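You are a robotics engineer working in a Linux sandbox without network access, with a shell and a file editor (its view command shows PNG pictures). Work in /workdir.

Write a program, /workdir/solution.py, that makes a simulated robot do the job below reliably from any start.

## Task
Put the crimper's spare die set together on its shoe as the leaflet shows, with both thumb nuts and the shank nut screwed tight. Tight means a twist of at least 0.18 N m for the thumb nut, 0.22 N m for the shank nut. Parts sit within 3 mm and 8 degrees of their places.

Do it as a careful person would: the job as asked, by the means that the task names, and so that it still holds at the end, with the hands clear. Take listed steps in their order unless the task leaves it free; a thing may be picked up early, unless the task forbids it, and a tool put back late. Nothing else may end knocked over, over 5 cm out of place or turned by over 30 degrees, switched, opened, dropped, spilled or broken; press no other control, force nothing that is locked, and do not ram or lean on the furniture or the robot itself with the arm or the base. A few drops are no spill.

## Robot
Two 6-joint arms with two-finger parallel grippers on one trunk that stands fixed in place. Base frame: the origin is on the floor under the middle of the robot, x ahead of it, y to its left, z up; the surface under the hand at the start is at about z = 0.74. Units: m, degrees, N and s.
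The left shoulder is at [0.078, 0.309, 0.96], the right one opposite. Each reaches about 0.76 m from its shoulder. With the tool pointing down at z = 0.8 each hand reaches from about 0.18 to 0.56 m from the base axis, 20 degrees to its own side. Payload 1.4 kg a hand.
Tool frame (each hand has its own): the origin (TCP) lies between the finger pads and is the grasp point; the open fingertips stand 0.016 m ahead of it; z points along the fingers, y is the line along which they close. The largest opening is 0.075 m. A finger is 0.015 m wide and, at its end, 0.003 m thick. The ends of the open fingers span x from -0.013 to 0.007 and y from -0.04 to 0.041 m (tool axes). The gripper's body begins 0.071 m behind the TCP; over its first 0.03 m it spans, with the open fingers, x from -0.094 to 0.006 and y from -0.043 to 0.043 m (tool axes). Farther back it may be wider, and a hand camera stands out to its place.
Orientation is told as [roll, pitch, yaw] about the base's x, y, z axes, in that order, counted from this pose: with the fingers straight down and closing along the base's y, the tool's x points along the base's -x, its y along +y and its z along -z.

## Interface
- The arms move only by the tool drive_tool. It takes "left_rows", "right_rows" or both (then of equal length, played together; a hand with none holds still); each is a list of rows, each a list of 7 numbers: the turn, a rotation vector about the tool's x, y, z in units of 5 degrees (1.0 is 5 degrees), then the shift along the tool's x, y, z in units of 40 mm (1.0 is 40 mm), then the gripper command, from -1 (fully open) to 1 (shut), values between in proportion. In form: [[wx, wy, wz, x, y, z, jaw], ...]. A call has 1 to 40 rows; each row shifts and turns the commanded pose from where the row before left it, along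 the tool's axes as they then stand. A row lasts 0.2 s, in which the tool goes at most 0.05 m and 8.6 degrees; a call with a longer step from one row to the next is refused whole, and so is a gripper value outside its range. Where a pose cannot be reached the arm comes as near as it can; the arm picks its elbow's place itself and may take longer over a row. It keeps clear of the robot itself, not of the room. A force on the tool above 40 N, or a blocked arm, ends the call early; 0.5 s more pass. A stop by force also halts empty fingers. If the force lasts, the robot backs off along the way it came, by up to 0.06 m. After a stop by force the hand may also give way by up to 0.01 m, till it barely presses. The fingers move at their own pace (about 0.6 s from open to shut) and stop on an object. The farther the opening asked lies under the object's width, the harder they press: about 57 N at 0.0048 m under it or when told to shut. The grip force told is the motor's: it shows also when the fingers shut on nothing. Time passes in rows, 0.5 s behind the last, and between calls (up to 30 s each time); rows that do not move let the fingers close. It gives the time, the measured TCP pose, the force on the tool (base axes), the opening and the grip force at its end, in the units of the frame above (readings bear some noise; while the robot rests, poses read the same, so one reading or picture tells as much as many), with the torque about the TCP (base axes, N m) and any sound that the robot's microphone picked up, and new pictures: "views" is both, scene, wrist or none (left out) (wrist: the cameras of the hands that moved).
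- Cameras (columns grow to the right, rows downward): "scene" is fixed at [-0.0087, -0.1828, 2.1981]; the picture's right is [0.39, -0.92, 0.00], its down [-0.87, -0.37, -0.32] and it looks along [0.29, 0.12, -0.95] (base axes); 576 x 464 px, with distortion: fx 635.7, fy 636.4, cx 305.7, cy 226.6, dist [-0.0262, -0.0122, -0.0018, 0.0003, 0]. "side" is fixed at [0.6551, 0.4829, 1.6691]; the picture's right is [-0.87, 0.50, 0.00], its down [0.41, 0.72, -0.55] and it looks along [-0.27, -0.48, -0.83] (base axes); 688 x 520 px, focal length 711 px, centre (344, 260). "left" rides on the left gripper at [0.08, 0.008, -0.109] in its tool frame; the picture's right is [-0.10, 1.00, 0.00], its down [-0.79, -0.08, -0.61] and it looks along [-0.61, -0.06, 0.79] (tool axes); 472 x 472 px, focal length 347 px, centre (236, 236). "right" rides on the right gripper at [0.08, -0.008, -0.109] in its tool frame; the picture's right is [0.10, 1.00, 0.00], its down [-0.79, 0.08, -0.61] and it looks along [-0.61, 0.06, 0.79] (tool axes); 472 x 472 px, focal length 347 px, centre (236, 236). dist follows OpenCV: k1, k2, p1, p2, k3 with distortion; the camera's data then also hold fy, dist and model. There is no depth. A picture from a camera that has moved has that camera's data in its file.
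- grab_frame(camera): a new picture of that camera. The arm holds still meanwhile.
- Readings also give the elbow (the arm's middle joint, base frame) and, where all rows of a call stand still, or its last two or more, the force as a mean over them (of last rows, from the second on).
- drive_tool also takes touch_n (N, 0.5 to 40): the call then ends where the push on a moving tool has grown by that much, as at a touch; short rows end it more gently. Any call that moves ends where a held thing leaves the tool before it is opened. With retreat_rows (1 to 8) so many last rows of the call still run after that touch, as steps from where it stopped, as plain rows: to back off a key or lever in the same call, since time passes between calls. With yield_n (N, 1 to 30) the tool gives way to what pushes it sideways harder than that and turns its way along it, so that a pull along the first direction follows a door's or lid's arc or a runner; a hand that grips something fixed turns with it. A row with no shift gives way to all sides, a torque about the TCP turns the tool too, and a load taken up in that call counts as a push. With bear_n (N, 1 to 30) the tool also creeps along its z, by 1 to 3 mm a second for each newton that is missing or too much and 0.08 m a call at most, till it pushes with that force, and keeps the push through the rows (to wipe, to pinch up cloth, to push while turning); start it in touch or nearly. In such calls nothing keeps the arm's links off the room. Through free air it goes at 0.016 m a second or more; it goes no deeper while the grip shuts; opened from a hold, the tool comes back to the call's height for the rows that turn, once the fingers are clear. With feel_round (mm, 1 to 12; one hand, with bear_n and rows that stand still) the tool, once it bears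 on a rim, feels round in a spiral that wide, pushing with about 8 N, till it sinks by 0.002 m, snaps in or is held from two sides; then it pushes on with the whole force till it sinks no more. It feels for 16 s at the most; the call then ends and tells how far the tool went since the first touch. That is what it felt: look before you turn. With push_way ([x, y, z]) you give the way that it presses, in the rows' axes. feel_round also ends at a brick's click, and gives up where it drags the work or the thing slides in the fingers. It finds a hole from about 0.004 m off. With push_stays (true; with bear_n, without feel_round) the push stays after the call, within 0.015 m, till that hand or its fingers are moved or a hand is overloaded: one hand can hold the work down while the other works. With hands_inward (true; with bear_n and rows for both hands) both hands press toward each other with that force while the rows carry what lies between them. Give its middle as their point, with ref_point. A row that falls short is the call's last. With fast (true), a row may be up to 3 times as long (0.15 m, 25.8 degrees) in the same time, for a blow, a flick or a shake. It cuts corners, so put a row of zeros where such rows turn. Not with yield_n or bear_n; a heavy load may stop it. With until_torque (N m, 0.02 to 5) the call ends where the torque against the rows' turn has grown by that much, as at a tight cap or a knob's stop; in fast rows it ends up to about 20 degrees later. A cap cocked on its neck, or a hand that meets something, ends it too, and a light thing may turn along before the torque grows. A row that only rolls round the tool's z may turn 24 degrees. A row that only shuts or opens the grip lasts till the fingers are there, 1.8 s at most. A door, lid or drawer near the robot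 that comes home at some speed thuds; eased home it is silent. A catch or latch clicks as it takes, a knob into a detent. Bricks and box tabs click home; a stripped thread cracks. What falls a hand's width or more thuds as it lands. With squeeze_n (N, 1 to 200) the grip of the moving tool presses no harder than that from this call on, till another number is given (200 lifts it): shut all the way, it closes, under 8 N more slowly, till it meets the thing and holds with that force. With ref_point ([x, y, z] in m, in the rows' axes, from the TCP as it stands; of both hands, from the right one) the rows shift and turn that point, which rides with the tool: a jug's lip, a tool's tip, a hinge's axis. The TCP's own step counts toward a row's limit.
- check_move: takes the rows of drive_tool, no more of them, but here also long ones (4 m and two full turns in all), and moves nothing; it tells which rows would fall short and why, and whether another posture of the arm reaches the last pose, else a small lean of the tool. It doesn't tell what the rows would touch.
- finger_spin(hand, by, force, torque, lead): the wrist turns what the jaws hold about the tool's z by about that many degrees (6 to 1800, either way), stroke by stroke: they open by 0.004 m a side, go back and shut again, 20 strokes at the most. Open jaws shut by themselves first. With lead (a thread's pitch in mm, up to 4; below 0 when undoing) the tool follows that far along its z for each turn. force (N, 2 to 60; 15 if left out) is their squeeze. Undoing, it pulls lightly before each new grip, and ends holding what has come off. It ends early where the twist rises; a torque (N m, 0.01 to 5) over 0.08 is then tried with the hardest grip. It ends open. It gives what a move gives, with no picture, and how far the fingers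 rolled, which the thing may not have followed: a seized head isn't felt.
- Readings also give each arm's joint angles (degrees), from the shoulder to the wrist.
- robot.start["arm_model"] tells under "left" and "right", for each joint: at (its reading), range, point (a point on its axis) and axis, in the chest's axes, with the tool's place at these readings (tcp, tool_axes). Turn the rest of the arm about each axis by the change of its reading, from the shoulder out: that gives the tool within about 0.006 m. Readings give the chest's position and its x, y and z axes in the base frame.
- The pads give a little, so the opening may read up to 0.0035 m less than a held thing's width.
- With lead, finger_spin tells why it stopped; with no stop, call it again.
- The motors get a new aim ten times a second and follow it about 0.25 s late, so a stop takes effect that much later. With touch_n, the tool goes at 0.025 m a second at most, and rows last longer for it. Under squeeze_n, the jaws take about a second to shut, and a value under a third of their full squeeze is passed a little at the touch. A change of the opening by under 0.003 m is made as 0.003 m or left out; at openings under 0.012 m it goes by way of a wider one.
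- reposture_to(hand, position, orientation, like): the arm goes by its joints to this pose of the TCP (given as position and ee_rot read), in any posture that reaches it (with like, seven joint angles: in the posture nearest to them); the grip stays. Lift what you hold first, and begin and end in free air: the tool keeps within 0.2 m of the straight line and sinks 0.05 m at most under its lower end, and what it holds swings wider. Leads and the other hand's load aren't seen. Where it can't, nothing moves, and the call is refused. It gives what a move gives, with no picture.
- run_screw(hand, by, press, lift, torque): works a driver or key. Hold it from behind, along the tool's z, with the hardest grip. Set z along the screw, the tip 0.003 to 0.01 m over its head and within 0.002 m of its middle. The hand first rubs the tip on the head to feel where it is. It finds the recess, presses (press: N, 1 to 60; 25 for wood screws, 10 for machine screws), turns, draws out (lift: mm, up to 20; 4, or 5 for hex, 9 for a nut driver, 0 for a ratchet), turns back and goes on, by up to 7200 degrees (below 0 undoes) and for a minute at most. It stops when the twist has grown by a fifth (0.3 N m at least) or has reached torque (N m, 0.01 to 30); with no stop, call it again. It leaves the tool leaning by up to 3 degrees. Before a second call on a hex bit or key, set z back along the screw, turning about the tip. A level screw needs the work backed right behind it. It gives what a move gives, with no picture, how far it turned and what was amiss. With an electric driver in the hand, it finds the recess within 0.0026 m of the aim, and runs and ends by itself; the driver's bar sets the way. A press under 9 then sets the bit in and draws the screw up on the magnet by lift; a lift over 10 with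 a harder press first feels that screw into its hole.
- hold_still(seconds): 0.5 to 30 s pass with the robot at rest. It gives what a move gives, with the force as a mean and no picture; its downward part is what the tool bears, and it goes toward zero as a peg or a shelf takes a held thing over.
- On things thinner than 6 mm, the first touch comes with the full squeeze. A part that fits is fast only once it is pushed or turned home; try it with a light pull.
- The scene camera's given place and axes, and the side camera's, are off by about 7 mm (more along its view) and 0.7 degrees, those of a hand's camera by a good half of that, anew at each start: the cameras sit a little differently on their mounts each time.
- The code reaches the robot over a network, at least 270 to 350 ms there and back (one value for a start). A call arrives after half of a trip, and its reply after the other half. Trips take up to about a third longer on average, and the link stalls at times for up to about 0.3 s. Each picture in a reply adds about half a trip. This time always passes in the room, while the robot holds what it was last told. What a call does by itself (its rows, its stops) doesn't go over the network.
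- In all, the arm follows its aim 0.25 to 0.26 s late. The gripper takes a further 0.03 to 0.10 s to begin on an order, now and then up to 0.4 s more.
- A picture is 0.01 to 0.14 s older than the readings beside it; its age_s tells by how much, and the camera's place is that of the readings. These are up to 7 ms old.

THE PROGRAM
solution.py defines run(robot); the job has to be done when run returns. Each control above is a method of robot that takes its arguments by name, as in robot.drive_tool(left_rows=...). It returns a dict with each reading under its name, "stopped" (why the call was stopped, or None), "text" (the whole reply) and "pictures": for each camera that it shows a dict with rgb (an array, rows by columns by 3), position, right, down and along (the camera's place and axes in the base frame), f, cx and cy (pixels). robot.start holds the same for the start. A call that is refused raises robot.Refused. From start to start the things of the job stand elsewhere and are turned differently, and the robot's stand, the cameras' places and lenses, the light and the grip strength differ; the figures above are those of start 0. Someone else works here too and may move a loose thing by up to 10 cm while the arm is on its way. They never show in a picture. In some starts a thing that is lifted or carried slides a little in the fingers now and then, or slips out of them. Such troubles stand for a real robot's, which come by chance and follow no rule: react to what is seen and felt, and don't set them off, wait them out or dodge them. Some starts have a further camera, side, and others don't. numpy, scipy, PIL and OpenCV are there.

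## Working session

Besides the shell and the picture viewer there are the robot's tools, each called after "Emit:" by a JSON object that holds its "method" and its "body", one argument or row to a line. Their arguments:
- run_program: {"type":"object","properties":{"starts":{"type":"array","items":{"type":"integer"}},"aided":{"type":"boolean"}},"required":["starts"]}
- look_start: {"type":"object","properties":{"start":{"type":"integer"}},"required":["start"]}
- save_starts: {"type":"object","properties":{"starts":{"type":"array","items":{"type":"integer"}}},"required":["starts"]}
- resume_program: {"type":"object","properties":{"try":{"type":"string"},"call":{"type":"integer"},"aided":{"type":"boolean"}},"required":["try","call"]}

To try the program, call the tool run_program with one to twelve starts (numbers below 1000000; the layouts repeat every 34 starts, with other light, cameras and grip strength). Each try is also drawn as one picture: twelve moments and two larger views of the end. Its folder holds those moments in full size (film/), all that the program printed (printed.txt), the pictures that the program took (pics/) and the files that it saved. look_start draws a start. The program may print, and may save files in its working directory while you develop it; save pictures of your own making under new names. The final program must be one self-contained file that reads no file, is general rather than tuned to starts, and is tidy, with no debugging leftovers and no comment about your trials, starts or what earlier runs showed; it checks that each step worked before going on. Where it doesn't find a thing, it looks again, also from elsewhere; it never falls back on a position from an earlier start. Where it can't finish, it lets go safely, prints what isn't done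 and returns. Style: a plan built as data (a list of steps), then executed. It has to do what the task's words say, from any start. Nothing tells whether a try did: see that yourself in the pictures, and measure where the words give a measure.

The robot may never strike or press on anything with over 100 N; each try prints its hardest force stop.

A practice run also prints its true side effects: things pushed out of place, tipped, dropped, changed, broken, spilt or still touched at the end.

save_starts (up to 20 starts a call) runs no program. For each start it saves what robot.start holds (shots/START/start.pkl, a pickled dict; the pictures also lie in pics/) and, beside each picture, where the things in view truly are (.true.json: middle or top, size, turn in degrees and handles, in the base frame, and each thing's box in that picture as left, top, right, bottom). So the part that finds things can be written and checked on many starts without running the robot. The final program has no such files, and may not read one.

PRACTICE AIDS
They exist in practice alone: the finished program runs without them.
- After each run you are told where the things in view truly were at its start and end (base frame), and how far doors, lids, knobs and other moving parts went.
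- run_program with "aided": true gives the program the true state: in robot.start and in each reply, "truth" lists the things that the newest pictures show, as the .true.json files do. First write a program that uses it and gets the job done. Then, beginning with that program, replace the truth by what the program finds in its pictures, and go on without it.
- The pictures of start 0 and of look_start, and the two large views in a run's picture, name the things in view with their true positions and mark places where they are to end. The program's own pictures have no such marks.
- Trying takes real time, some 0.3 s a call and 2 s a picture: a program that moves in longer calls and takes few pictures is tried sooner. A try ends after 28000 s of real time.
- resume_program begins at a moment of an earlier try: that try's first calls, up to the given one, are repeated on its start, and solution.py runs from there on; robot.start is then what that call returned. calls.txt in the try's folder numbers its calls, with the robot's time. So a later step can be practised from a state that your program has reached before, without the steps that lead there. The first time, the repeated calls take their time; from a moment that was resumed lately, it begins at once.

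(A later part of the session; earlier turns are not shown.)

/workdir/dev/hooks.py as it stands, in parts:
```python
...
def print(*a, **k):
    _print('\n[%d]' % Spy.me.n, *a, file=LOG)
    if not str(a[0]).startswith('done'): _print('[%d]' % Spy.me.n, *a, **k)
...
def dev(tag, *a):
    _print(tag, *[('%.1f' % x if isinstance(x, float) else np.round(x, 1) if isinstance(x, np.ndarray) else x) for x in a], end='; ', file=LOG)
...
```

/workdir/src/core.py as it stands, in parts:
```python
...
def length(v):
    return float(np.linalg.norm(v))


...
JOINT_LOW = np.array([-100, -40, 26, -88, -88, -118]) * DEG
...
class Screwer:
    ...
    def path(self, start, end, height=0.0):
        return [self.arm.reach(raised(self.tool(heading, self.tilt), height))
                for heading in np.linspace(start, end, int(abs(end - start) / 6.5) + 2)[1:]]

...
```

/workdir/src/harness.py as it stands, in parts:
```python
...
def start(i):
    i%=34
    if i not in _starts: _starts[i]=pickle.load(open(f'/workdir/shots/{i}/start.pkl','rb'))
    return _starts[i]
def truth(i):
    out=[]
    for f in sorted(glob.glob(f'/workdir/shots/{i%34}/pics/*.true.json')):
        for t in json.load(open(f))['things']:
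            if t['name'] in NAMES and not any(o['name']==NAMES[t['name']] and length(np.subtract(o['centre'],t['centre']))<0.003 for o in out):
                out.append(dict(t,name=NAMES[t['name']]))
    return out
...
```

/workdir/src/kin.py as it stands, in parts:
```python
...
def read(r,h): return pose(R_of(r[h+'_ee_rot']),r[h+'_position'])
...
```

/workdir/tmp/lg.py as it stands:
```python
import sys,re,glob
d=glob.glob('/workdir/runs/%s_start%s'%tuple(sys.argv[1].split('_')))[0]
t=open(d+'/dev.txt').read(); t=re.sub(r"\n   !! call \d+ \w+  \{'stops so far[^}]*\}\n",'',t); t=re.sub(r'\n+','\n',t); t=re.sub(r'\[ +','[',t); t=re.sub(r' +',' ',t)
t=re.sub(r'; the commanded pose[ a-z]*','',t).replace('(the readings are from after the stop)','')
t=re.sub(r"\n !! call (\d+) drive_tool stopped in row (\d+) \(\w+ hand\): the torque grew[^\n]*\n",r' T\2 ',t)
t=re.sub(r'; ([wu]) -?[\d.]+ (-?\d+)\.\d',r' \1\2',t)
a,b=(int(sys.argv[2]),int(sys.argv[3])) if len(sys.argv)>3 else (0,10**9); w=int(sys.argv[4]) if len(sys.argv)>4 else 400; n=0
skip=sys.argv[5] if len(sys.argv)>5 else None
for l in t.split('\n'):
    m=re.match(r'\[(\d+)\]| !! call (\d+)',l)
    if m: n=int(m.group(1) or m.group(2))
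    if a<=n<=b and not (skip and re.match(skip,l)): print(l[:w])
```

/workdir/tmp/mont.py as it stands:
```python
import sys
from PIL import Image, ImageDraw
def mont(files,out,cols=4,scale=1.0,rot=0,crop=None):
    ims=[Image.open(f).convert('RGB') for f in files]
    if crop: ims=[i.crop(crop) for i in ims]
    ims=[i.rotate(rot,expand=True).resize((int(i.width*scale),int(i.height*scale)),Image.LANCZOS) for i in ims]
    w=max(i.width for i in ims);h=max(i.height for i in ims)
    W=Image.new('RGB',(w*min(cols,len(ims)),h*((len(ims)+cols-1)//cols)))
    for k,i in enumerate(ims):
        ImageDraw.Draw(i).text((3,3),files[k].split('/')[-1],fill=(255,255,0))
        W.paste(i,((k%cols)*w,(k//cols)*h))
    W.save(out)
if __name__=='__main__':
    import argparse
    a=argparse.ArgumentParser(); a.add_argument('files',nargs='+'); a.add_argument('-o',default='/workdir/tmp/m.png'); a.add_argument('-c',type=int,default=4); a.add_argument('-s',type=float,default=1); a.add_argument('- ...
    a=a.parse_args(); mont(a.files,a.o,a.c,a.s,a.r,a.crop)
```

```bash
cd /workdir
for r in 026_52 025_43 025_46 025_36; do echo == $r; python tmp/lg.py $r | grep -v "^$" | awk '{printf "%s | ", $0}' | sed 's/FOUND /F /g; s/ at \[/[/g; s/ tilt 0 / /g' | cut -c1-2600; echo; done
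```

```text
== 026_52
[5] F shoe 0.79/0.79[0.434, 0.023, 0.761]  | [5] F leaflet 0.65/0.70[0.682, 0.056, 0.873]  | [5] weak board 0.70/0.71[0.371, -0.25, 0.744]  | [5] F holder 0.74/0.74[0.409, 0.307, 0.754]  | [5] F carton 0.81/0.82[0.687, -0.5, 0.77]  | [5] F board 0.71/0.72[0.371, -0.25, 0.744]  | [5] F punch plate 0.68/0.71[0.602, -0.281, 0.762] tilt 4  | [5] F rest 0.67/0.67[0.539, -0.285, 0.747]  | [30] FORGOT carton;  | [36] weak carton 0.70/0.72[0.71, -0.491, 0.77]  | [36] weak carton 0.70/0.72[0.71, -0.491, 0.77]  | [36] F carton 0.70/0.72[0.71, -0.491, 0.77]  | [38] weak shank nut 0.56/0.57[0.255, -0.265, 0.757] tilt 92  | [38] F clamp 0.66/0.67[0.323, -0.228, 0.75] tilt 1  | [38] weak shank nut 0.56/0.57[0.255, -0.264, 0.757] tilt 92  | [48] F die block 0.68/0.69[0.297, -0.162, 0.754] tilt 11  | [48] weak shank nut 0.54/0.54[0.255, -0.264, 0.757] tilt 92  | [52] weak shank nut 0.57/0.57[0.255, -0.264, 0.757] tilt 93  | [56] weak clamp 0.60/0.60[0.549, -0.124, 0.744]  | [62] weak clamp 0.58/0.59[0.549, -0.124, 0.744]  | [66] F clamp 0.66/0.67[0.549, -0.124, 0.745]  | [68] F thumb nut 0.63/0.63[0.31, -0.101, 0.747]  | [68] F thumb nut 0.68/0.68[0.326, 0.014, 0.747]  | [70] F spring 0.67/0.67[0.554, 0.0, 0.761]  | [72] weak spring 0.60/0.60[0.552, 0.156, 0.761]  | [74] F punch 0.64/0.64[0.301, 0.136, 0.764]  | [77] F spring 0.76/0.76[0.552, 0.152, 0.761]  | [79] F pillar 0.73/0.73[0.441, 0.259, 0.794]  | [83] F pillar 0.72/0.73[0.463, 0.347, 0.794]  | [85] F stop pin 0.69/0.69[0.606, 0.344, 0.753]  | [199] weak shank nut 0.53/0.54[0.254, -0.263, 0.757] tilt 93  | [201] extra thumb nut 0.57/0.59[0.576, -0.232, 0.746] tilt 6  | [205] weak shank nut 0.49/0.51[0.254, -0.263, 0.757] tilt 93  | [205] weak shank nut 0.49/0.51[0.254, -0.263, 0.757] tilt 93  | [211] weak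 shank nut 0.53/0.54[0.254, -0.263, 0.757] tilt 92  | [213] FORGOT rest;  | [213] FORGOT punch plate;  | [215] F punch plate 0.68/0.69[0.623, -0.272, 0.755] tilt 2  | [217] weak rest 0.54/0.55[0.556, -0.275, 0.747]  | [217] weak rest 0.53/0.53[0.556, -0.274, 0.747]  | [217] weak rest 0.50/0.50[0.556, -0.274, 0.747]  | [219] weak shank nut 0.52/0.52[0.254, -0.264, 0.757] tilt 93  | [225] F rest 0.73/0.73[0.556, -0.272, 0.747]  | [225] extra pillar 0.53/0.90[0.577, -0.249, 0.744] tilt 90  | [286] extra pillar 0.63/0.96[0.353, 0.364, 0.748] tilt 89  | [382] F shank nut 0.53/0.54[0.255, -0.263, 0.757] tilt 89  | 

== 025_43
[5] F shoe 0.76/0.77[0.485, -0.08, 0.761]  | [5] F leaflet 0.86/0.92[0.738, -0.087, 0.873]  | [5] F board 0.81/0.81[0.432, -0.347, 0.744]  | [5] F holder 0.90/0.91[0.529, 0.215, 0.754]  | [5] F carton 0.81/0.83[0.747, -0.602, 0.77]  | [5] F punch plate 0.69/0.72[0.609, -0.432, 0.756] tilt 28  | [5] F rest 0.68/0.69[0.572, -0.369, 0.747]  | [26] weak shank nut 0.56/0.56[0.441, -0.496, 0.758] tilt 92  | [28] F thumb nut 0.63/0.63[0.295, -0.483, 0.747]  | [28] F clamp 0.72/0.72[0.298, -0.377, 0.745]  | [36] F shank nut 0.66/0.66[0.441, -0.497, 0.757] tilt 92  | [52] F thumb nut 0.72/0.72[0.569, -0.08, 0.747]  | [56] F die block 0.70/0.70[0.313, -0.114, 0.751]  | [56] F clamp 0.63/0.63[0.406, -0.184, 0.745]  | [66] F spring 0.62/0.62[0.351, -0.015, 0.761]  | [76] F spring 0.68/0.69[0.415, 0.004, 0.764]  | [76] F punch 0.61/0.63[0.466, 0.094, 0.764]  | [95] F pillar 0.68/0.69[0.571, 0.201, 0.795]  | [101] F stop pin 0.60/0.60[0.309, 0.232, 0.754]  | [137] F pillar 0.84/0.85[0.524, 0.271, 0.791]  | 

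== 025_46
[5] F shoe 0.71/0.71[0.575, 0.076, 0.762]  | [5] weak carton 0.66/0.71[0.783, 0.005, 0.77]  | [5] F board 0.80/0.80[0.512, -0.171, 0.744]  | [5] F holder 0.80/0.80[0.623, 0.309, 0.754]  | [5] F carton 0.58/0.63[0.784, 0.044, 0.77]  | [5] F punch plate 0.91/0.92[0.667, -0.079, 0.76] tilt 4  | [5] F rest 0.80/0.80[0.662, -0.193, 0.747]  | [7] weak leaflet 0.41/0.49[1.079, 0.029, 0.872]  | [32] F die block 0.78/0.79[0.587, -0.231, 0.759]  | [34] F thumb nut 0.65/0.65[0.404, -0.156, 0.747]  | [34] F clamp 0.76/0.76[0.394, -0.232, 0.745]  | [36] F shank nut 0.66/0.67[0.498, -0.099, 0.765] tilt 92  | [36] weak thumb nut 0.53/0.61[0.471, 0.055, 0.747]  | [40] F spring 0.60/0.60[0.393, 0.163, 0.761]  | [40] F thumb nut 0.68/0.70[0.472, 0.056, 0.747]  | [40] F clamp 0.72/0.72[0.468, 0.11, 0.745]  | [40] F punch 0.66/0.66[0.446, 0.015, 0.764]  | [40] F stop pin 0.69/0.69[0.508, 0.156, 0.753]  | [47] F spring 0.78/0.79[0.515, 0.351, 0.761]  | [49] F pillar 0.75/0.76[0.667, 0.354, 0.794]  | [143] F pillar 0.55/0.76[0.661, 0.267, 0.792]  | 

== 025_36
[5] F shoe 0.72/0.72[0.579, -0.012, 0.761]  | [5] F leaflet 0.63/0.68[0.844, -0.001, 0.872]  | [5] F board 0.87/0.87[0.533, -0.286, 0.744]  | [5] F holder 0.77/0.77[0.629, 0.243, 0.754]  | [5] F punch plate 0.83/0.83[0.692, -0.04, 0.758] tilt 2  | [5] F rest 0.88/0.88[0.67, -0.28, 0.747]  | [18] F shank nut 0.66/0.66[0.546, -0.461, 0.757] tilt 92  | [20] F thumb nut 0.71/0.72[0.581, -0.323, 0.751] tilt 2  | [20] F clamp 0.72/0.72[0.414, -0.448, 0.745]  | [22] F die block 0.67/0.67[0.404, -0.254, 0.751]  | [24] F thumb nut 0.73/0.73[0.647, -0.193, 0.747]  | [27] F spring 0.69/0.69[0.442, 0.159, 0.762]  | [27] F punch 0.71/0.71[0.435, 0.051, 0.763]  | [29] F clamp 0.71/0.71[0.673, 0.078, 0.745]  | [31] F pillar 0.72/0.73[0.683,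 0.257, 0.791]  | [35] F stop pin 0.66/0.66[0.566, 0.339, 0.753]  | [37] F spring 0.76/0.76[0.428, 0.338, 0.762]  | [74] extra thumb nut 0.56/0.64[0.628, 0.293, 0.769] tilt 109  | [94] F pillar 0.56/0.75[0.674, 0.162, 0.791]  | 
```

```bash
cd /workdir && ls runs/025_start46/ov_000* runs/025_start46/ov_001*; python tmp/mont.py runs/025_start46/ov_0005.jpg runs/025_start46/ov_0143.jpg runs/026_start52/ov_0052.jpg runs/025_start36/ov_0094.jpg -c 2 -s 0.65 -o tmp/m.png; grep -n "leaflet" parts/20_shapes.py
```

```text
runs/025_start46/ov_0005.jpg
runs/025_start46/ov_0017.jpg
runs/025_start46/ov_0019.jpg
170:def leaflet_shape():
193:    "leaflet": leaflet_shape(),
```

View /workdir/tmp/m.png

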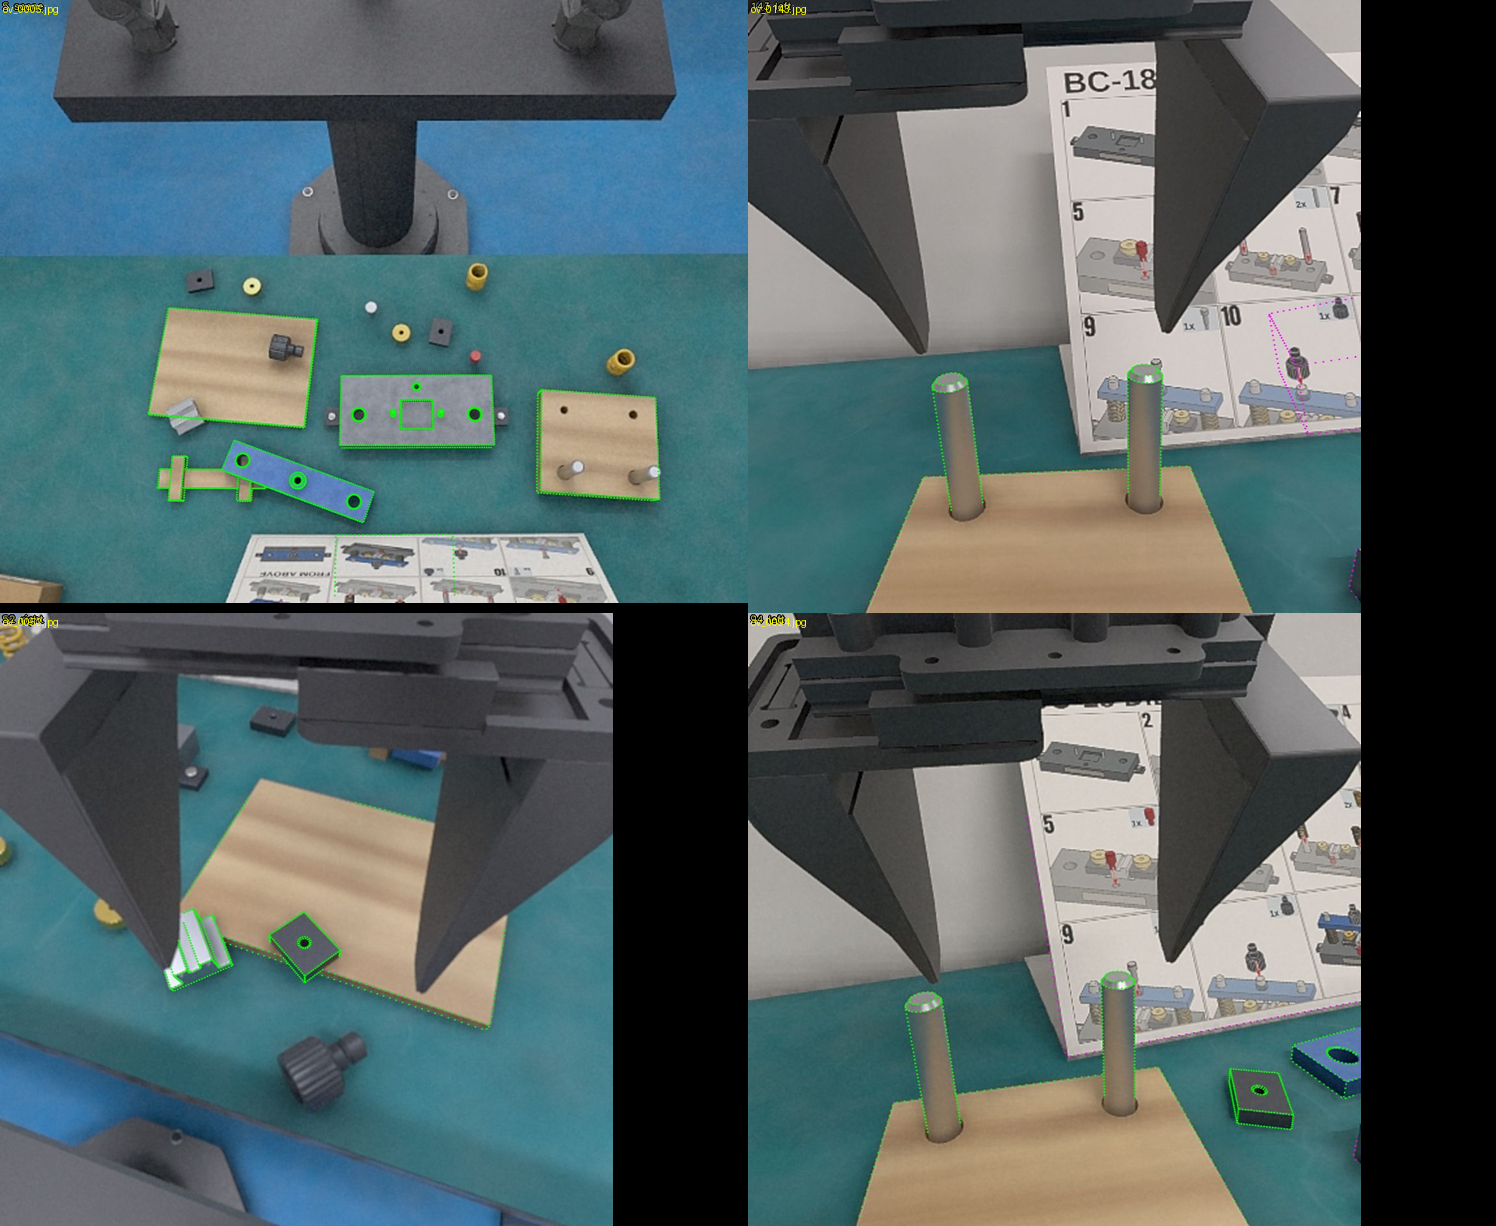

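```bash
cd /workdir && cat > tmp/e1.py <<'E'
import sys,re,glob; sys.path.insert(0,'src')
from harness import *
from collections import defaultdict
st=defaultdict(lambda:([],[]))
for d in sorted(glob.glob('runs/02[56]_start*')):
    i=int(d.split('start')[1]); tr=truth(i)
    for m in re.finditer(r'\[(\d+)\] (FOUND|weak |extra) ([a-z ]+) ([\d.]+)/([\d.]+) at (\[[^]]*\]) tilt (\d+)',open(d+'/dev.txt').read()):
        name=m.group(3).strip(); p=np.array(eval(m.group(6)))
        if name in('shoe','leaflet','carton','rest','board','holder'): continue
        ok=any(t['name']==name and length(np.subtract(t['centre'],p)[:2])<0.035 for t in tr)
        st[name][ok].append(float(m.group(4)) if ok else (float(m.group(4)),i,int(m.group(1)),m.group(2)))
for k,(bad,good) in st.items(): print(k,len(good),np.percentile(good,[0,10,25,50,90]).round(2),'FALSE',bad)
E
python tmp/e1.py; sed -n 160,210p parts/20_shapes.py
```

```text
punch plate 22 [0.67 0.68 0.77 0.79 0.85] FALSE []
shank nut 37 [0.49 0.53 0.56 0.61 0.72] FALSE [(0.51, 48, 41, 'extra')]
thumb nut 44 [0.53 0.62 0.64 0.68 0.75] FALSE [(0.56, 36, 74, 'extra'), (0.6, 44, 31, 'extra'), (0.57, 52, 201, 'extra')]
clamp 47 [0.58 0.65 0.7  0.75 0.81] FALSE [(0.61, 50, 24, 'FOUND'), (0.67, 54, 22, 'FOUND'), (0.7, 59, 47, 'extra'), (0.58, 66, 18, 'weak ')]
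die block 22 [0.64 0.67 0.7  0.74 0.78] FALSE [(0.61, 59, 51, 'extra')]
spring 44 [0.58 0.61 0.67 0.71 0.79] FALSE []
punch 23 [0.54 0.6  0.64 0.69 0.8 ] FALSE [(0.63, 48, 39, 'extra'), (0.77, 59, 49, 'extra'), (0.62, 60, 29, 'extra')]
pillar 42 [0.55 0.63 0.71 0.74 0.82] FALSE [(0.56, 48, 39, 'extra'), (0.53, 52, 225, 'extra'), (0.63, 52, 286, 'extra'), (0.52, 59, 45, 'extra'), (0.52, 59, 45, 'extra'), (0.69, 59, 49, 'extra'), (0.75, 59, 51, 'extra')]
stop pin 23 [0.55 0.58 0.61 0.66 0.72] FALSE []
def plate_shape():
    shape = Shape(3).box((-96, 96), (-20, 20), (0, 12)).lathe((10.1, 12), (10.1, 20)).hole(5.3, 0.9, 20)
    return shape.hole(8.5, 0.5, 12, -PILLAR_OFFSET).hole(8.5, 0.5, 12, PILLAR_OFFSET)


def rest_shape():
    shape = Shape(3, 0.9).box((-70, 70), (-12, 12), (0, 6))
    return shape.box((-52, -36), (-28, 28), (0, 14)).box((36, 52), (-28, 28), (0, 14))


def leaflet_shape():
    face = [(-210, 0, 2), (210, 0, 2), (210, 148, 265), (-210, 148, 265)]
    return Shape(6).loop(face).solid(face + [(x, y, 0) for x in (-210, 210) for y in (0, 190)])


def fingers_shape(width):
    """The fingers in the tool's frame at this opening, as the hand's camera sees them."""
    shape = Shape(2.5).block((-20, 9), (-90, 90), (-100, -55))
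    for sign in (-1, 1):
        face = width / MM / 2 + 0.7
        inner = [(x, sign * face, z) for x, z in ((-9.5, 12.3), (-16.8, 6), (-28.5, -12), (-41, -32))]
        outer = [(7, sign * (face + y), z) for y, z in ((1.8, 13.3), (5.8, -10), (14.3, -32))]
        root = [(7, sign * face, -58), (7, sign * (face + 32), -58), (-70, sign * face, -58)]
        shape.line(*inner).line((7, sign * face, 13.3), *outer)
        shape.solid(inner[:3] + outer[:2] + [(7, sign * face, 13.3), (7, sign * face, -12)])
        shape.solid(inner[2:] + outer[1:] + [(7, sign * face, -10)] + root)
    return shape


SHOE_TOP, STUD_TOP, DIE_LINE, PIN_LINE, STUD_OFFSET, PILLAR_OFFSET = 24, 43, 6, -31, 31, 76
SHOE_FACE = Shape(9).block((-97, 97), (-43, 43), (SHOE_TOP - 1, SHOE_TOP))
SHAPES = {
    "shoe": shoe_shape(),
    "leaflet": leaflet_shape(),
    "holder": Shape(4).box((-75, 75), (-65, 65), (0, 28)),
    "board": Shape(4).box((-105, 105), (-75, 75), (0, 8)),
    "rest": rest_shape(),
    "carton": Shape(5).box((-70, 70), (-50, 50), (0, 60)),
    "die block": block_shape(),
    "clamp": Shape(1.5).box((-18, 18), (-14, 14), (0, 10)).hole(3.3, 0.8, 10).hole(3.3, -0.8, 0),
    "thumb nut": Shape(1.5).lathe((7.5, 0), (7.5, 5)).lathe((11.8, 4.8), (12.5, 5.5), (12.5, 13.3), (11.8, 14))
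                           .ring(3.3, 0).ring(3.3, 14),
    "stop pin": Shape(1).lathe((2.8, 0), (4, 1.2), (4, 13)).lathe((7, 13), (7, 26), (6.1, 27)),
    "pillar": Shape(2).lathe((6, 0), (8, 2.5), (8, 90.5), (6, 93)),
    "spring": Shape(1.5, roughness=1.5).lathe((12.8, 2), (12.8, 43)).ring(9, 2).ring(9, 43),
    "punch plate": plate_shape(),
    "punch": Shape(1.2, 0.82).lathe((2.8, 0), (2.8, 10)).lathe((2.8, 10), (4.9, 14), (4.9, 37))
                       .lathe((8, 37), (8, 46.2), (7.2, 47)),
    "shank nut": Shape(1.5, 0.93).lathe((15.8, 0), (17, 1.3), (17, 21), (15, 23)).lathe((7.9, 23), (7.9, 42), (7, 43))
                           .ring(12.8, 0),
}
```

```bash
cd /workdir && python tmp/lg.py 026_59 40 60; python tmp/lg.py 025_50 20 40 | grep clamp; python tmp/lg.py 026_54 20 45 | grep clamp; python tmp/lg.py 025_48 36 45;  python tmp/mont.py runs/026_start59/ov_0047.jpg runs/026_start59/ov_0049.jpg runs/026_start59/ov_0051.jpg runs/025_start50/ov_0024.jpg runs/026_start54/ov_0022.jpg runs/025_start48/ov_0039.jpg -c 3 -s 0.55 -o tmp/m.png
```

```text
[45] extra pillar 0.52/0.61 at [0.61, -0.259, 0.749] tilt 89 
[45] extra pillar 0.52/0.62 at [0.609, -0.255, 0.75] tilt 93 
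[47] extra clamp 0.70/0.95 at [0.61, -0.177, 0.744] tilt 2 
[49] extra punch 0.77/0.83 at [0.581, -0.178, 0.769] tilt 27 
[49] extra pillar 0.69/0.77 at [0.612, -0.254, 0.745] tilt 88 
[51] extra die block 0.61/0.94 at [0.588, -0.173, 0.752] tilt 171 
[51] extra pillar 0.75/0.87 at [0.607, -0.222, 0.747] tilt 90 
[55] FOUND stop pin 0.58/0.58 at [0.662, 0.033, 0.753] tilt 0 
[24] FOUND clamp 0.61/0.93 at [0.613, -0.323, 0.747] tilt 3 
[26] FOUND clamp 0.81/0.81 at [0.318, -0.011, 0.745] tilt 0 
[26] extra clamp 0.75/0.75 at [0.339, -0.136, 0.745] tilt 0 
[26] extra clamp 0.75/0.75 at [0.339, -0.136, 0.745] tilt 0 
[22] FOUND clamp 0.67/0.94 at [0.65, -0.401, 0.745] tilt 1 
[28] FOUND clamp 0.83/0.83 at [0.404, -0.059, 0.745] tilt 0 
[28] extra clamp 0.77/0.77 at [0.445, -0.204, 0.753] tilt 1 
[28] extra clamp 0.77/0.77 at [0.445, -0.204, 0.753] tilt 1 
[30] extra clamp 0.83/0.84 at [0.446, -0.204, 0.752] tilt 1 
[39] extra pillar 0.56/0.75 at [0.557, -0.3, 0.747] tilt 89 
[39] extra punch 0.63/0.72 at [0.565, -0.365, 0.765] tilt 17 
[41] extra shank nut 0.51/0.77 at [0.565, -0.368, 0.754] tilt 108 
```

View /workdir/tmp/m.png

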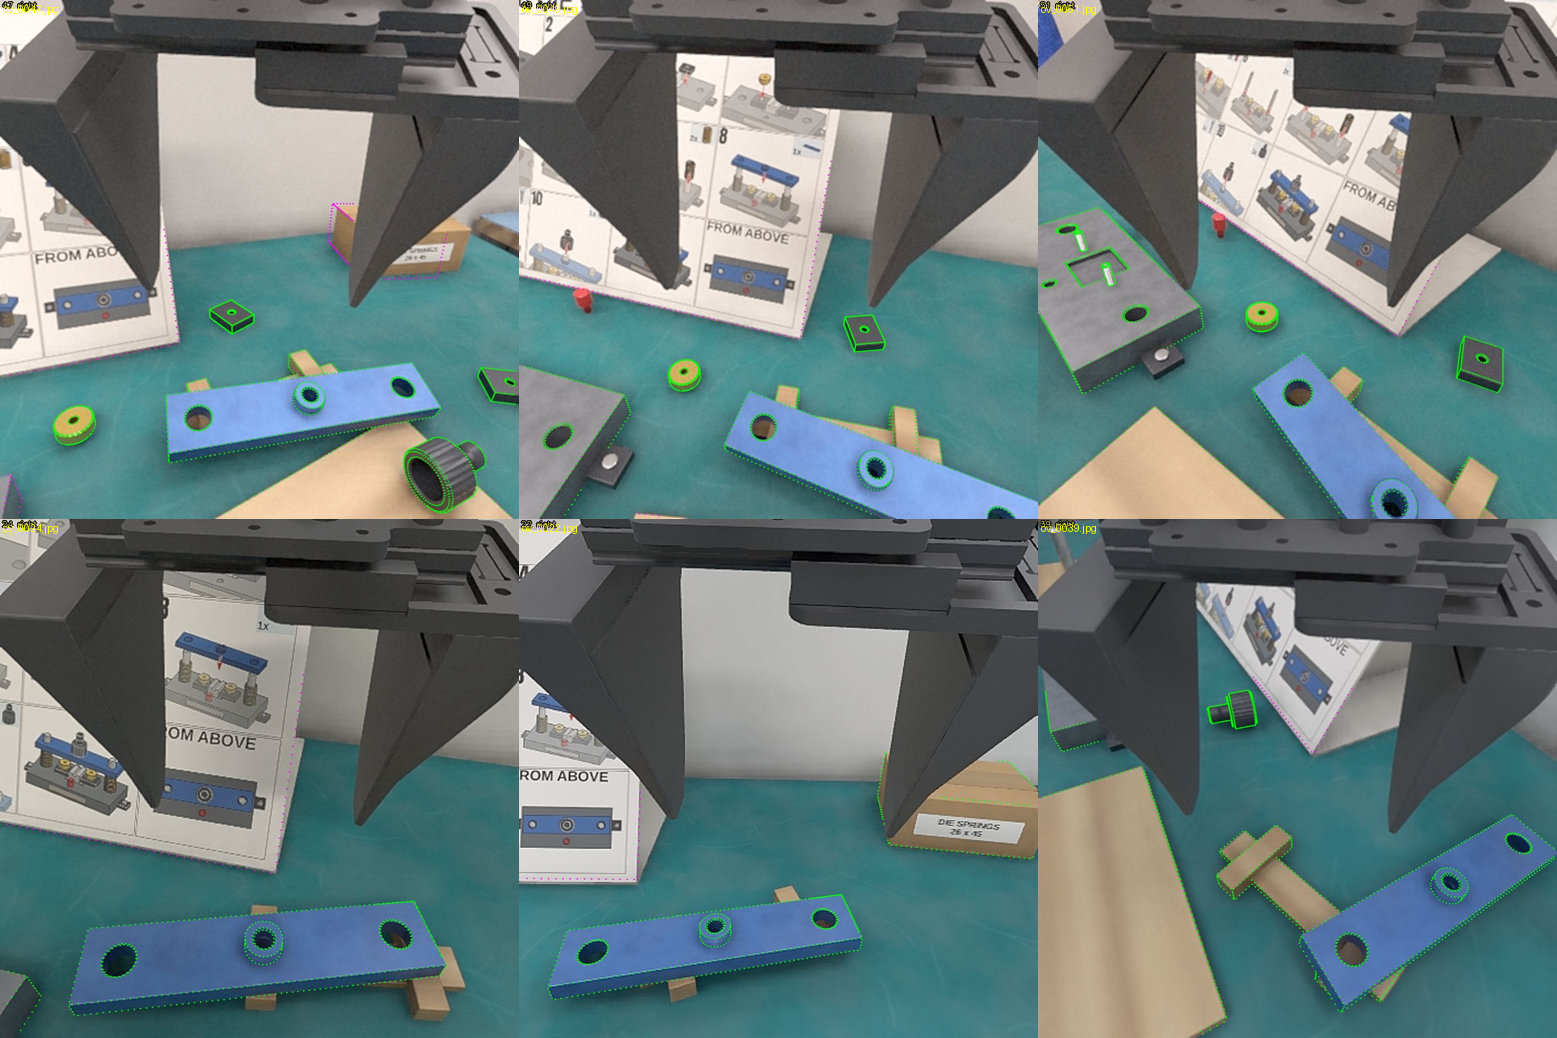

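```bash
cd /workdir && sed -n 1,75p parts/20_shapes.py; sed -n 118,218p parts/30_pictures.py; ls tmp/d*.py
```

```text
# ------------------------------------------------------------------ shapes

class Solid:
    """A convex body."""

    def __init__(self, corners):
        self.corners = np.array(corners, float) * MM
        hull = ConvexHull(self.corners)
        self.planes, self.triangles = np.unique(hull.equations.round(7), axis=0), self.corners[hull.simplices]

    def skin(self, spacing):
        """Points all over the surface, about spacing mm apart."""
        points = []
        for triangle in self.triangles:
            steps = int(np.linalg.norm(triangle - np.roll(triangle, 1, axis=0), axis=1).max() / MM / spacing * 2) + 1
            shares = [(i, j, steps - i - j) for i in range(steps + 1) for j in range(steps + 1 - i)]
            points.append(np.array(shares) @ triangle / steps)
        points = np.vstack(points)
        return np.vstack([self.corners, points[np.unique(np.round(points / MM / spacing), axis=0, return_index=True)[1]]])

    def contains(self, points, depth=0.0):
        return (points @ self.planes[:, :3].T + self.planes[:, 3] < -depth).all(axis=1)

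    def crossed(self, eye, points, grown):
        """Which sight lines from eye to points pass through the body."""
        room = grown - self.planes[:, :3] @ eye - self.planes[:, 3]
        rate = (points - eye) @ self.planes[:, :3].T + 1e-12
        reach = room / rate
        enters = np.where(rate < 0, reach, 0).max(axis=1)
        leaves = np.where(rate > 0, reach, 1).min(axis=1)
        return enters < np.minimum(leaves, 1)


class Shape:
    """Edges to look for in pictures, and solids that hide things and are in the way.  Built in mm.

    Clarity is the share of the edges that can be expected to show, roughness how far the true ones stray from them.
    """

    def __init__(self, spacing, clarity=1.0, roughness=0.0):
        self.spacing, self.clarity, self.roughness = spacing, clarity, roughness
        self.edges, self.flanks, self.solids = [], [], []
        self.samples = np.zeros((0, 10))

    def _edge(self, points, tangents, facing=0.0):
        """An edge that is sunk into the solid shows only from the side that its slope is facing."""
        number = np.full(len(points), len(self.edges))
        self.edges.append(points)
        self.samples = np.vstack([self.samples, np.c_[points * MM, tangents + 0 * points, number, facing + 0 * points]])
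        return self

    def line(self, *corners, facing=0.0):
        for a, b in zip(np.array(corners[:-1], float), np.array(corners[1:], float)):
            count = max(2, round(length(b - a) / self.spacing))
            self._edge(a + np.outer((np.arange(count) + 0.5) / count, b - a), (b - a) / length(b - a), facing)
        return self

    def loop(self, corners):
        return self.line(*corners, corners[0])

    def ring(self, radius, z, x=0, y=0, sunk=0):
        angles = np.linspace(0, 2 * np.pi, max(14, int(2 * np.pi * radius / min(self.spacing, 2))), endpoint=False)
        outward = np.c_[np.cos(angles), np.sin(angles), 0 * angles]
        return self._edge(radius * outward + (x, y, z - sunk), np.cross(Z, outward), sunk * Z - abs(sunk) * outward)

    def hole(self, radius, chamfer, z, x=0, y=0):
        """Both rims of a hole's mouth; the chamfer is negative in a face that looks down."""
        return self.ring(radius + abs(chamfer), z, x, y).ring(radius, z, x, y, chamfer)

    def solid(self, corners):
        self.solids.append(Solid(corners))
        return self

    def _nearest_edges(self, pixels, normals, blur):
        """Distance along each normal to the likeliest edge, and how clear and how parallel that edge is."""
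        offsets = np.arange(-int(2 * blur + 2), int(2 * blur + 2) + 0.1, 0.5)
        lines = pixels[:, None] + offsets[:, None] * normals[:, None]
        along = 1.2 * np.c_[normals[:, 1], -normals[:, 0]][:, None]
        left, middle, right = (cv2.remap(self.image, (lines + k * along).astype(np.float32), None, cv2.INTER_CUBIC,
                                         borderMode=cv2.BORDER_REPLICATE) for k in (-1, 0, 1))
        profile = (left + middle + right) / 3
        slope = np.linalg.norm(profile[:, 2:] - profile[:, :-2], axis=2)
        before, here, after = slope[:, :-2], slope[:, 1:-1], slope[:, 2:]
        worth = ((here >= before) & (here > after)) * here / (here + 12) * np.exp(-0.5 * (offsets[2:-2] / blur) ** 2)
        best = np.arange(len(pixels)), worth.argmax(axis=1)
        a, b, c = before[best], here[best], after[best]
        fraction = np.clip(0.25 * (a - c) / np.minimum(a - 2 * b + c, -1e-6), -0.25, 0.25)
        grain = 6 + 0.15 * profile[:, 2:-2][best].mean(axis=1)
        askew = 0.5 * ((left - right)[:, 2:-2][best] ** 2).sum(axis=1)
        return offsets[2:-2][best[1]] + fraction, (worth[best] > 0) * b * b / (b * b + grain + askew)

    def fit(self, shape, expected, covariance, others=(), start=None, blurs=(3, 2, 2, 1.2, 1, 1)):
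        """Pull the shape onto the picture's edges, held back by what was expected."""
        T = expected if start is None else start
        stiffness = np.linalg.inv(covariance + spread(0.01, 0.01))
        for turn, blur in enumerate(blurs):
            if turn % 3 == 0:
                outline = self.visible(shape, T, others)
                if len(outline) < 10:
                    return Match(T)
                members = outline[:, 6, None] == np.unique(outline[:, 6])
            points, pixels, normals, usable = self._traced(outline, T)
            offsets, trust = self._nearest_edges(pixels, normals, blur)
            scaled = normals * self.focal
            push = np.c_[scaled, -(scaled * points[:, :2]).sum(axis=1) / points[:, 2]] / points[:, 2:]
            J = np.c_[push, np.cross(points - T[:3, 3], push), offsets]
            back, step = stiffness @ gap(expected, T), np.zeros(6)
            for _ in range(3):
                misses = offsets - J[:, :6] @ step
                weights = trust * usable / (1 + (misses / (0.6 * blur)) ** 2) ** 2 / self.EDGE_NOISE ** 2
                weighted = J * weights[:, None]
                shared = members.T @ weighted
                normal = J.T @ weighted - shared.T @ (shared / (weights @ members + self.EDGE_BIAS ** -2)[:, None])
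                step = np.linalg.solve(normal[:6, :6] + stiffness, normal[:6, 6] + back)
            T = nudge(T, step)
        support = np.mean(trust * np.exp(-0.5 * ((offsets - J[:, :6] @ step) / 0.7) ** 2)) / shape.clarity
        return Match(T, normal[:6, :6], normal[:6, 6] - normal[:6, :6] @ step, support, len(outline))

    @cached_property
    def edge_maps(self):
        """For eight directions, how clearly each pixel lies on an edge across that direction."""
        gx, gy = (cv2.Sobel(self.image, -1, *order) / 8 for order in ((1, 0), (0, 1)))
        xx, xy, yy = (gx * gx).sum(axis=2), (gx * gy).sum(axis=2), (gy * gy).sum(axis=2)
        power = xx + yy + 1e-6
        strength = np.sqrt(power) / (np.sqrt(power) + 6) * self.free
        maps = []
        for angle in np.arange(8) * np.pi / 8:
            c, s = np.cos(angle), np.sin(angle)
            share = (c * c * xx + 2 * c * s * xy + s * s * yy) / power
            maps.append(cv2.GaussianBlur((strength * (share ** 4 - 0.25)).astype(np.float32), (0, 0), 1.3))
        return maps

    def slide(self, shape, T, reach, others=(), reward=None):
        """Slide the shape over the picture by up to reach pixels; gives the best agreement and its pose.

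        Its edges count, and if reward is given, also what that map holds for the pixels it covers.
        """
        outline = self.visible(shape, T, others)
        if len(outline) < 10:
            return 0.0, T
        points, pixels, normals, _ = self._traced(outline, T)
        directions = np.round(np.arctan2(normals[:, 1], normals[:, 0]) * 8 / np.pi) % 8
        marks = list(dict.fromkeys(map(tuple, np.c_[np.round(pixels) - reach, directions].astype(int).tolist())))
        some, size = marks[::1 + len(marks) // 120], 2 * reach + 1
        total = np.zeros((size, size), np.float32)
        for u, v, direction in some:
            patch = self.edge_maps[direction][max(v, 0):v + size, max(u, 0):u + size]
            total[max(-v, 0):, max(-u, 0):][:patch.shape[0], :patch.shape[1]] += patch
        total *= len(marks) ** 0.5 / len(some)
        cover = self.silhouette(shape, T).astype(np.uint8) if reward is not None else None
        if cover is not None and cover.any():
            u, v, width, height = cv2.boundingRect(cover)
            total += cv2.matchTemplate(np.pad(reward, reach)[v:v + height + 2 * reach, u:u + width + 2 * reach],
                                       cover[v:v + height, u:u + width].astype(np.float32), cv2.TM_CCORR)
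        moved = np.array(np.unravel_index(total.argmax(), total.shape))[::-1] - reach
        old = points.mean(axis=0)
        new = old + np.r_[moved / self.focal * old[2], 0]
        return total.max(), pose(rotation(np.cross(old, new) / length(old) / length(new))) @ T

    def locate(self, shape, expected, covariance, others=()):
        """Fit the shape, trying it in many poses first where it is only roughly known."""
        distance = max(expected[2, 3], 0.08)
        reach = 3 * np.sqrt(np.linalg.eigvalsh(covariance[:2, :2])[-1]) * self.focal[0] / distance
        size = np.abs(shape.samples[:, :3]).max() * self.focal[0] / distance
        warp = size * (np.sqrt(np.trace(covariance[3:, 3:])) + np.sqrt(covariance[2, 2]) / distance)
        starts = [expected]
        if reach > 4 or warp > 3:
            steps = CHANCE.multivariate_normal(np.zeros(6), covariance, int(min(40, 2 * warp)))
            steps[:, :2] = steps[:, 2:3] * expected[:2, 3] / distance
            tried = [self.slide(shape, nudge(expected, step), int(min(reach + 2, 100)), others)
                     for step in [np.zeros(6), *steps]]
            starts += [T for _, T in sorted(tried, key=lambda entry: -entry[0])[:3]]
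        matches = [self.fit(shape, expected, covariance, others, start) for start in starts]
        return max(matches, key=lambda match: match.support * match.count ** 0.5)
tmp/d1.py
tmp/d10.py
tmp/d11.py
tmp/d2.py
tmp/d3.py
tmp/d4.py
tmp/d5.py
tmp/d6.py
tmp/d7.py
tmp/d8.py
tmp/d9.py
```

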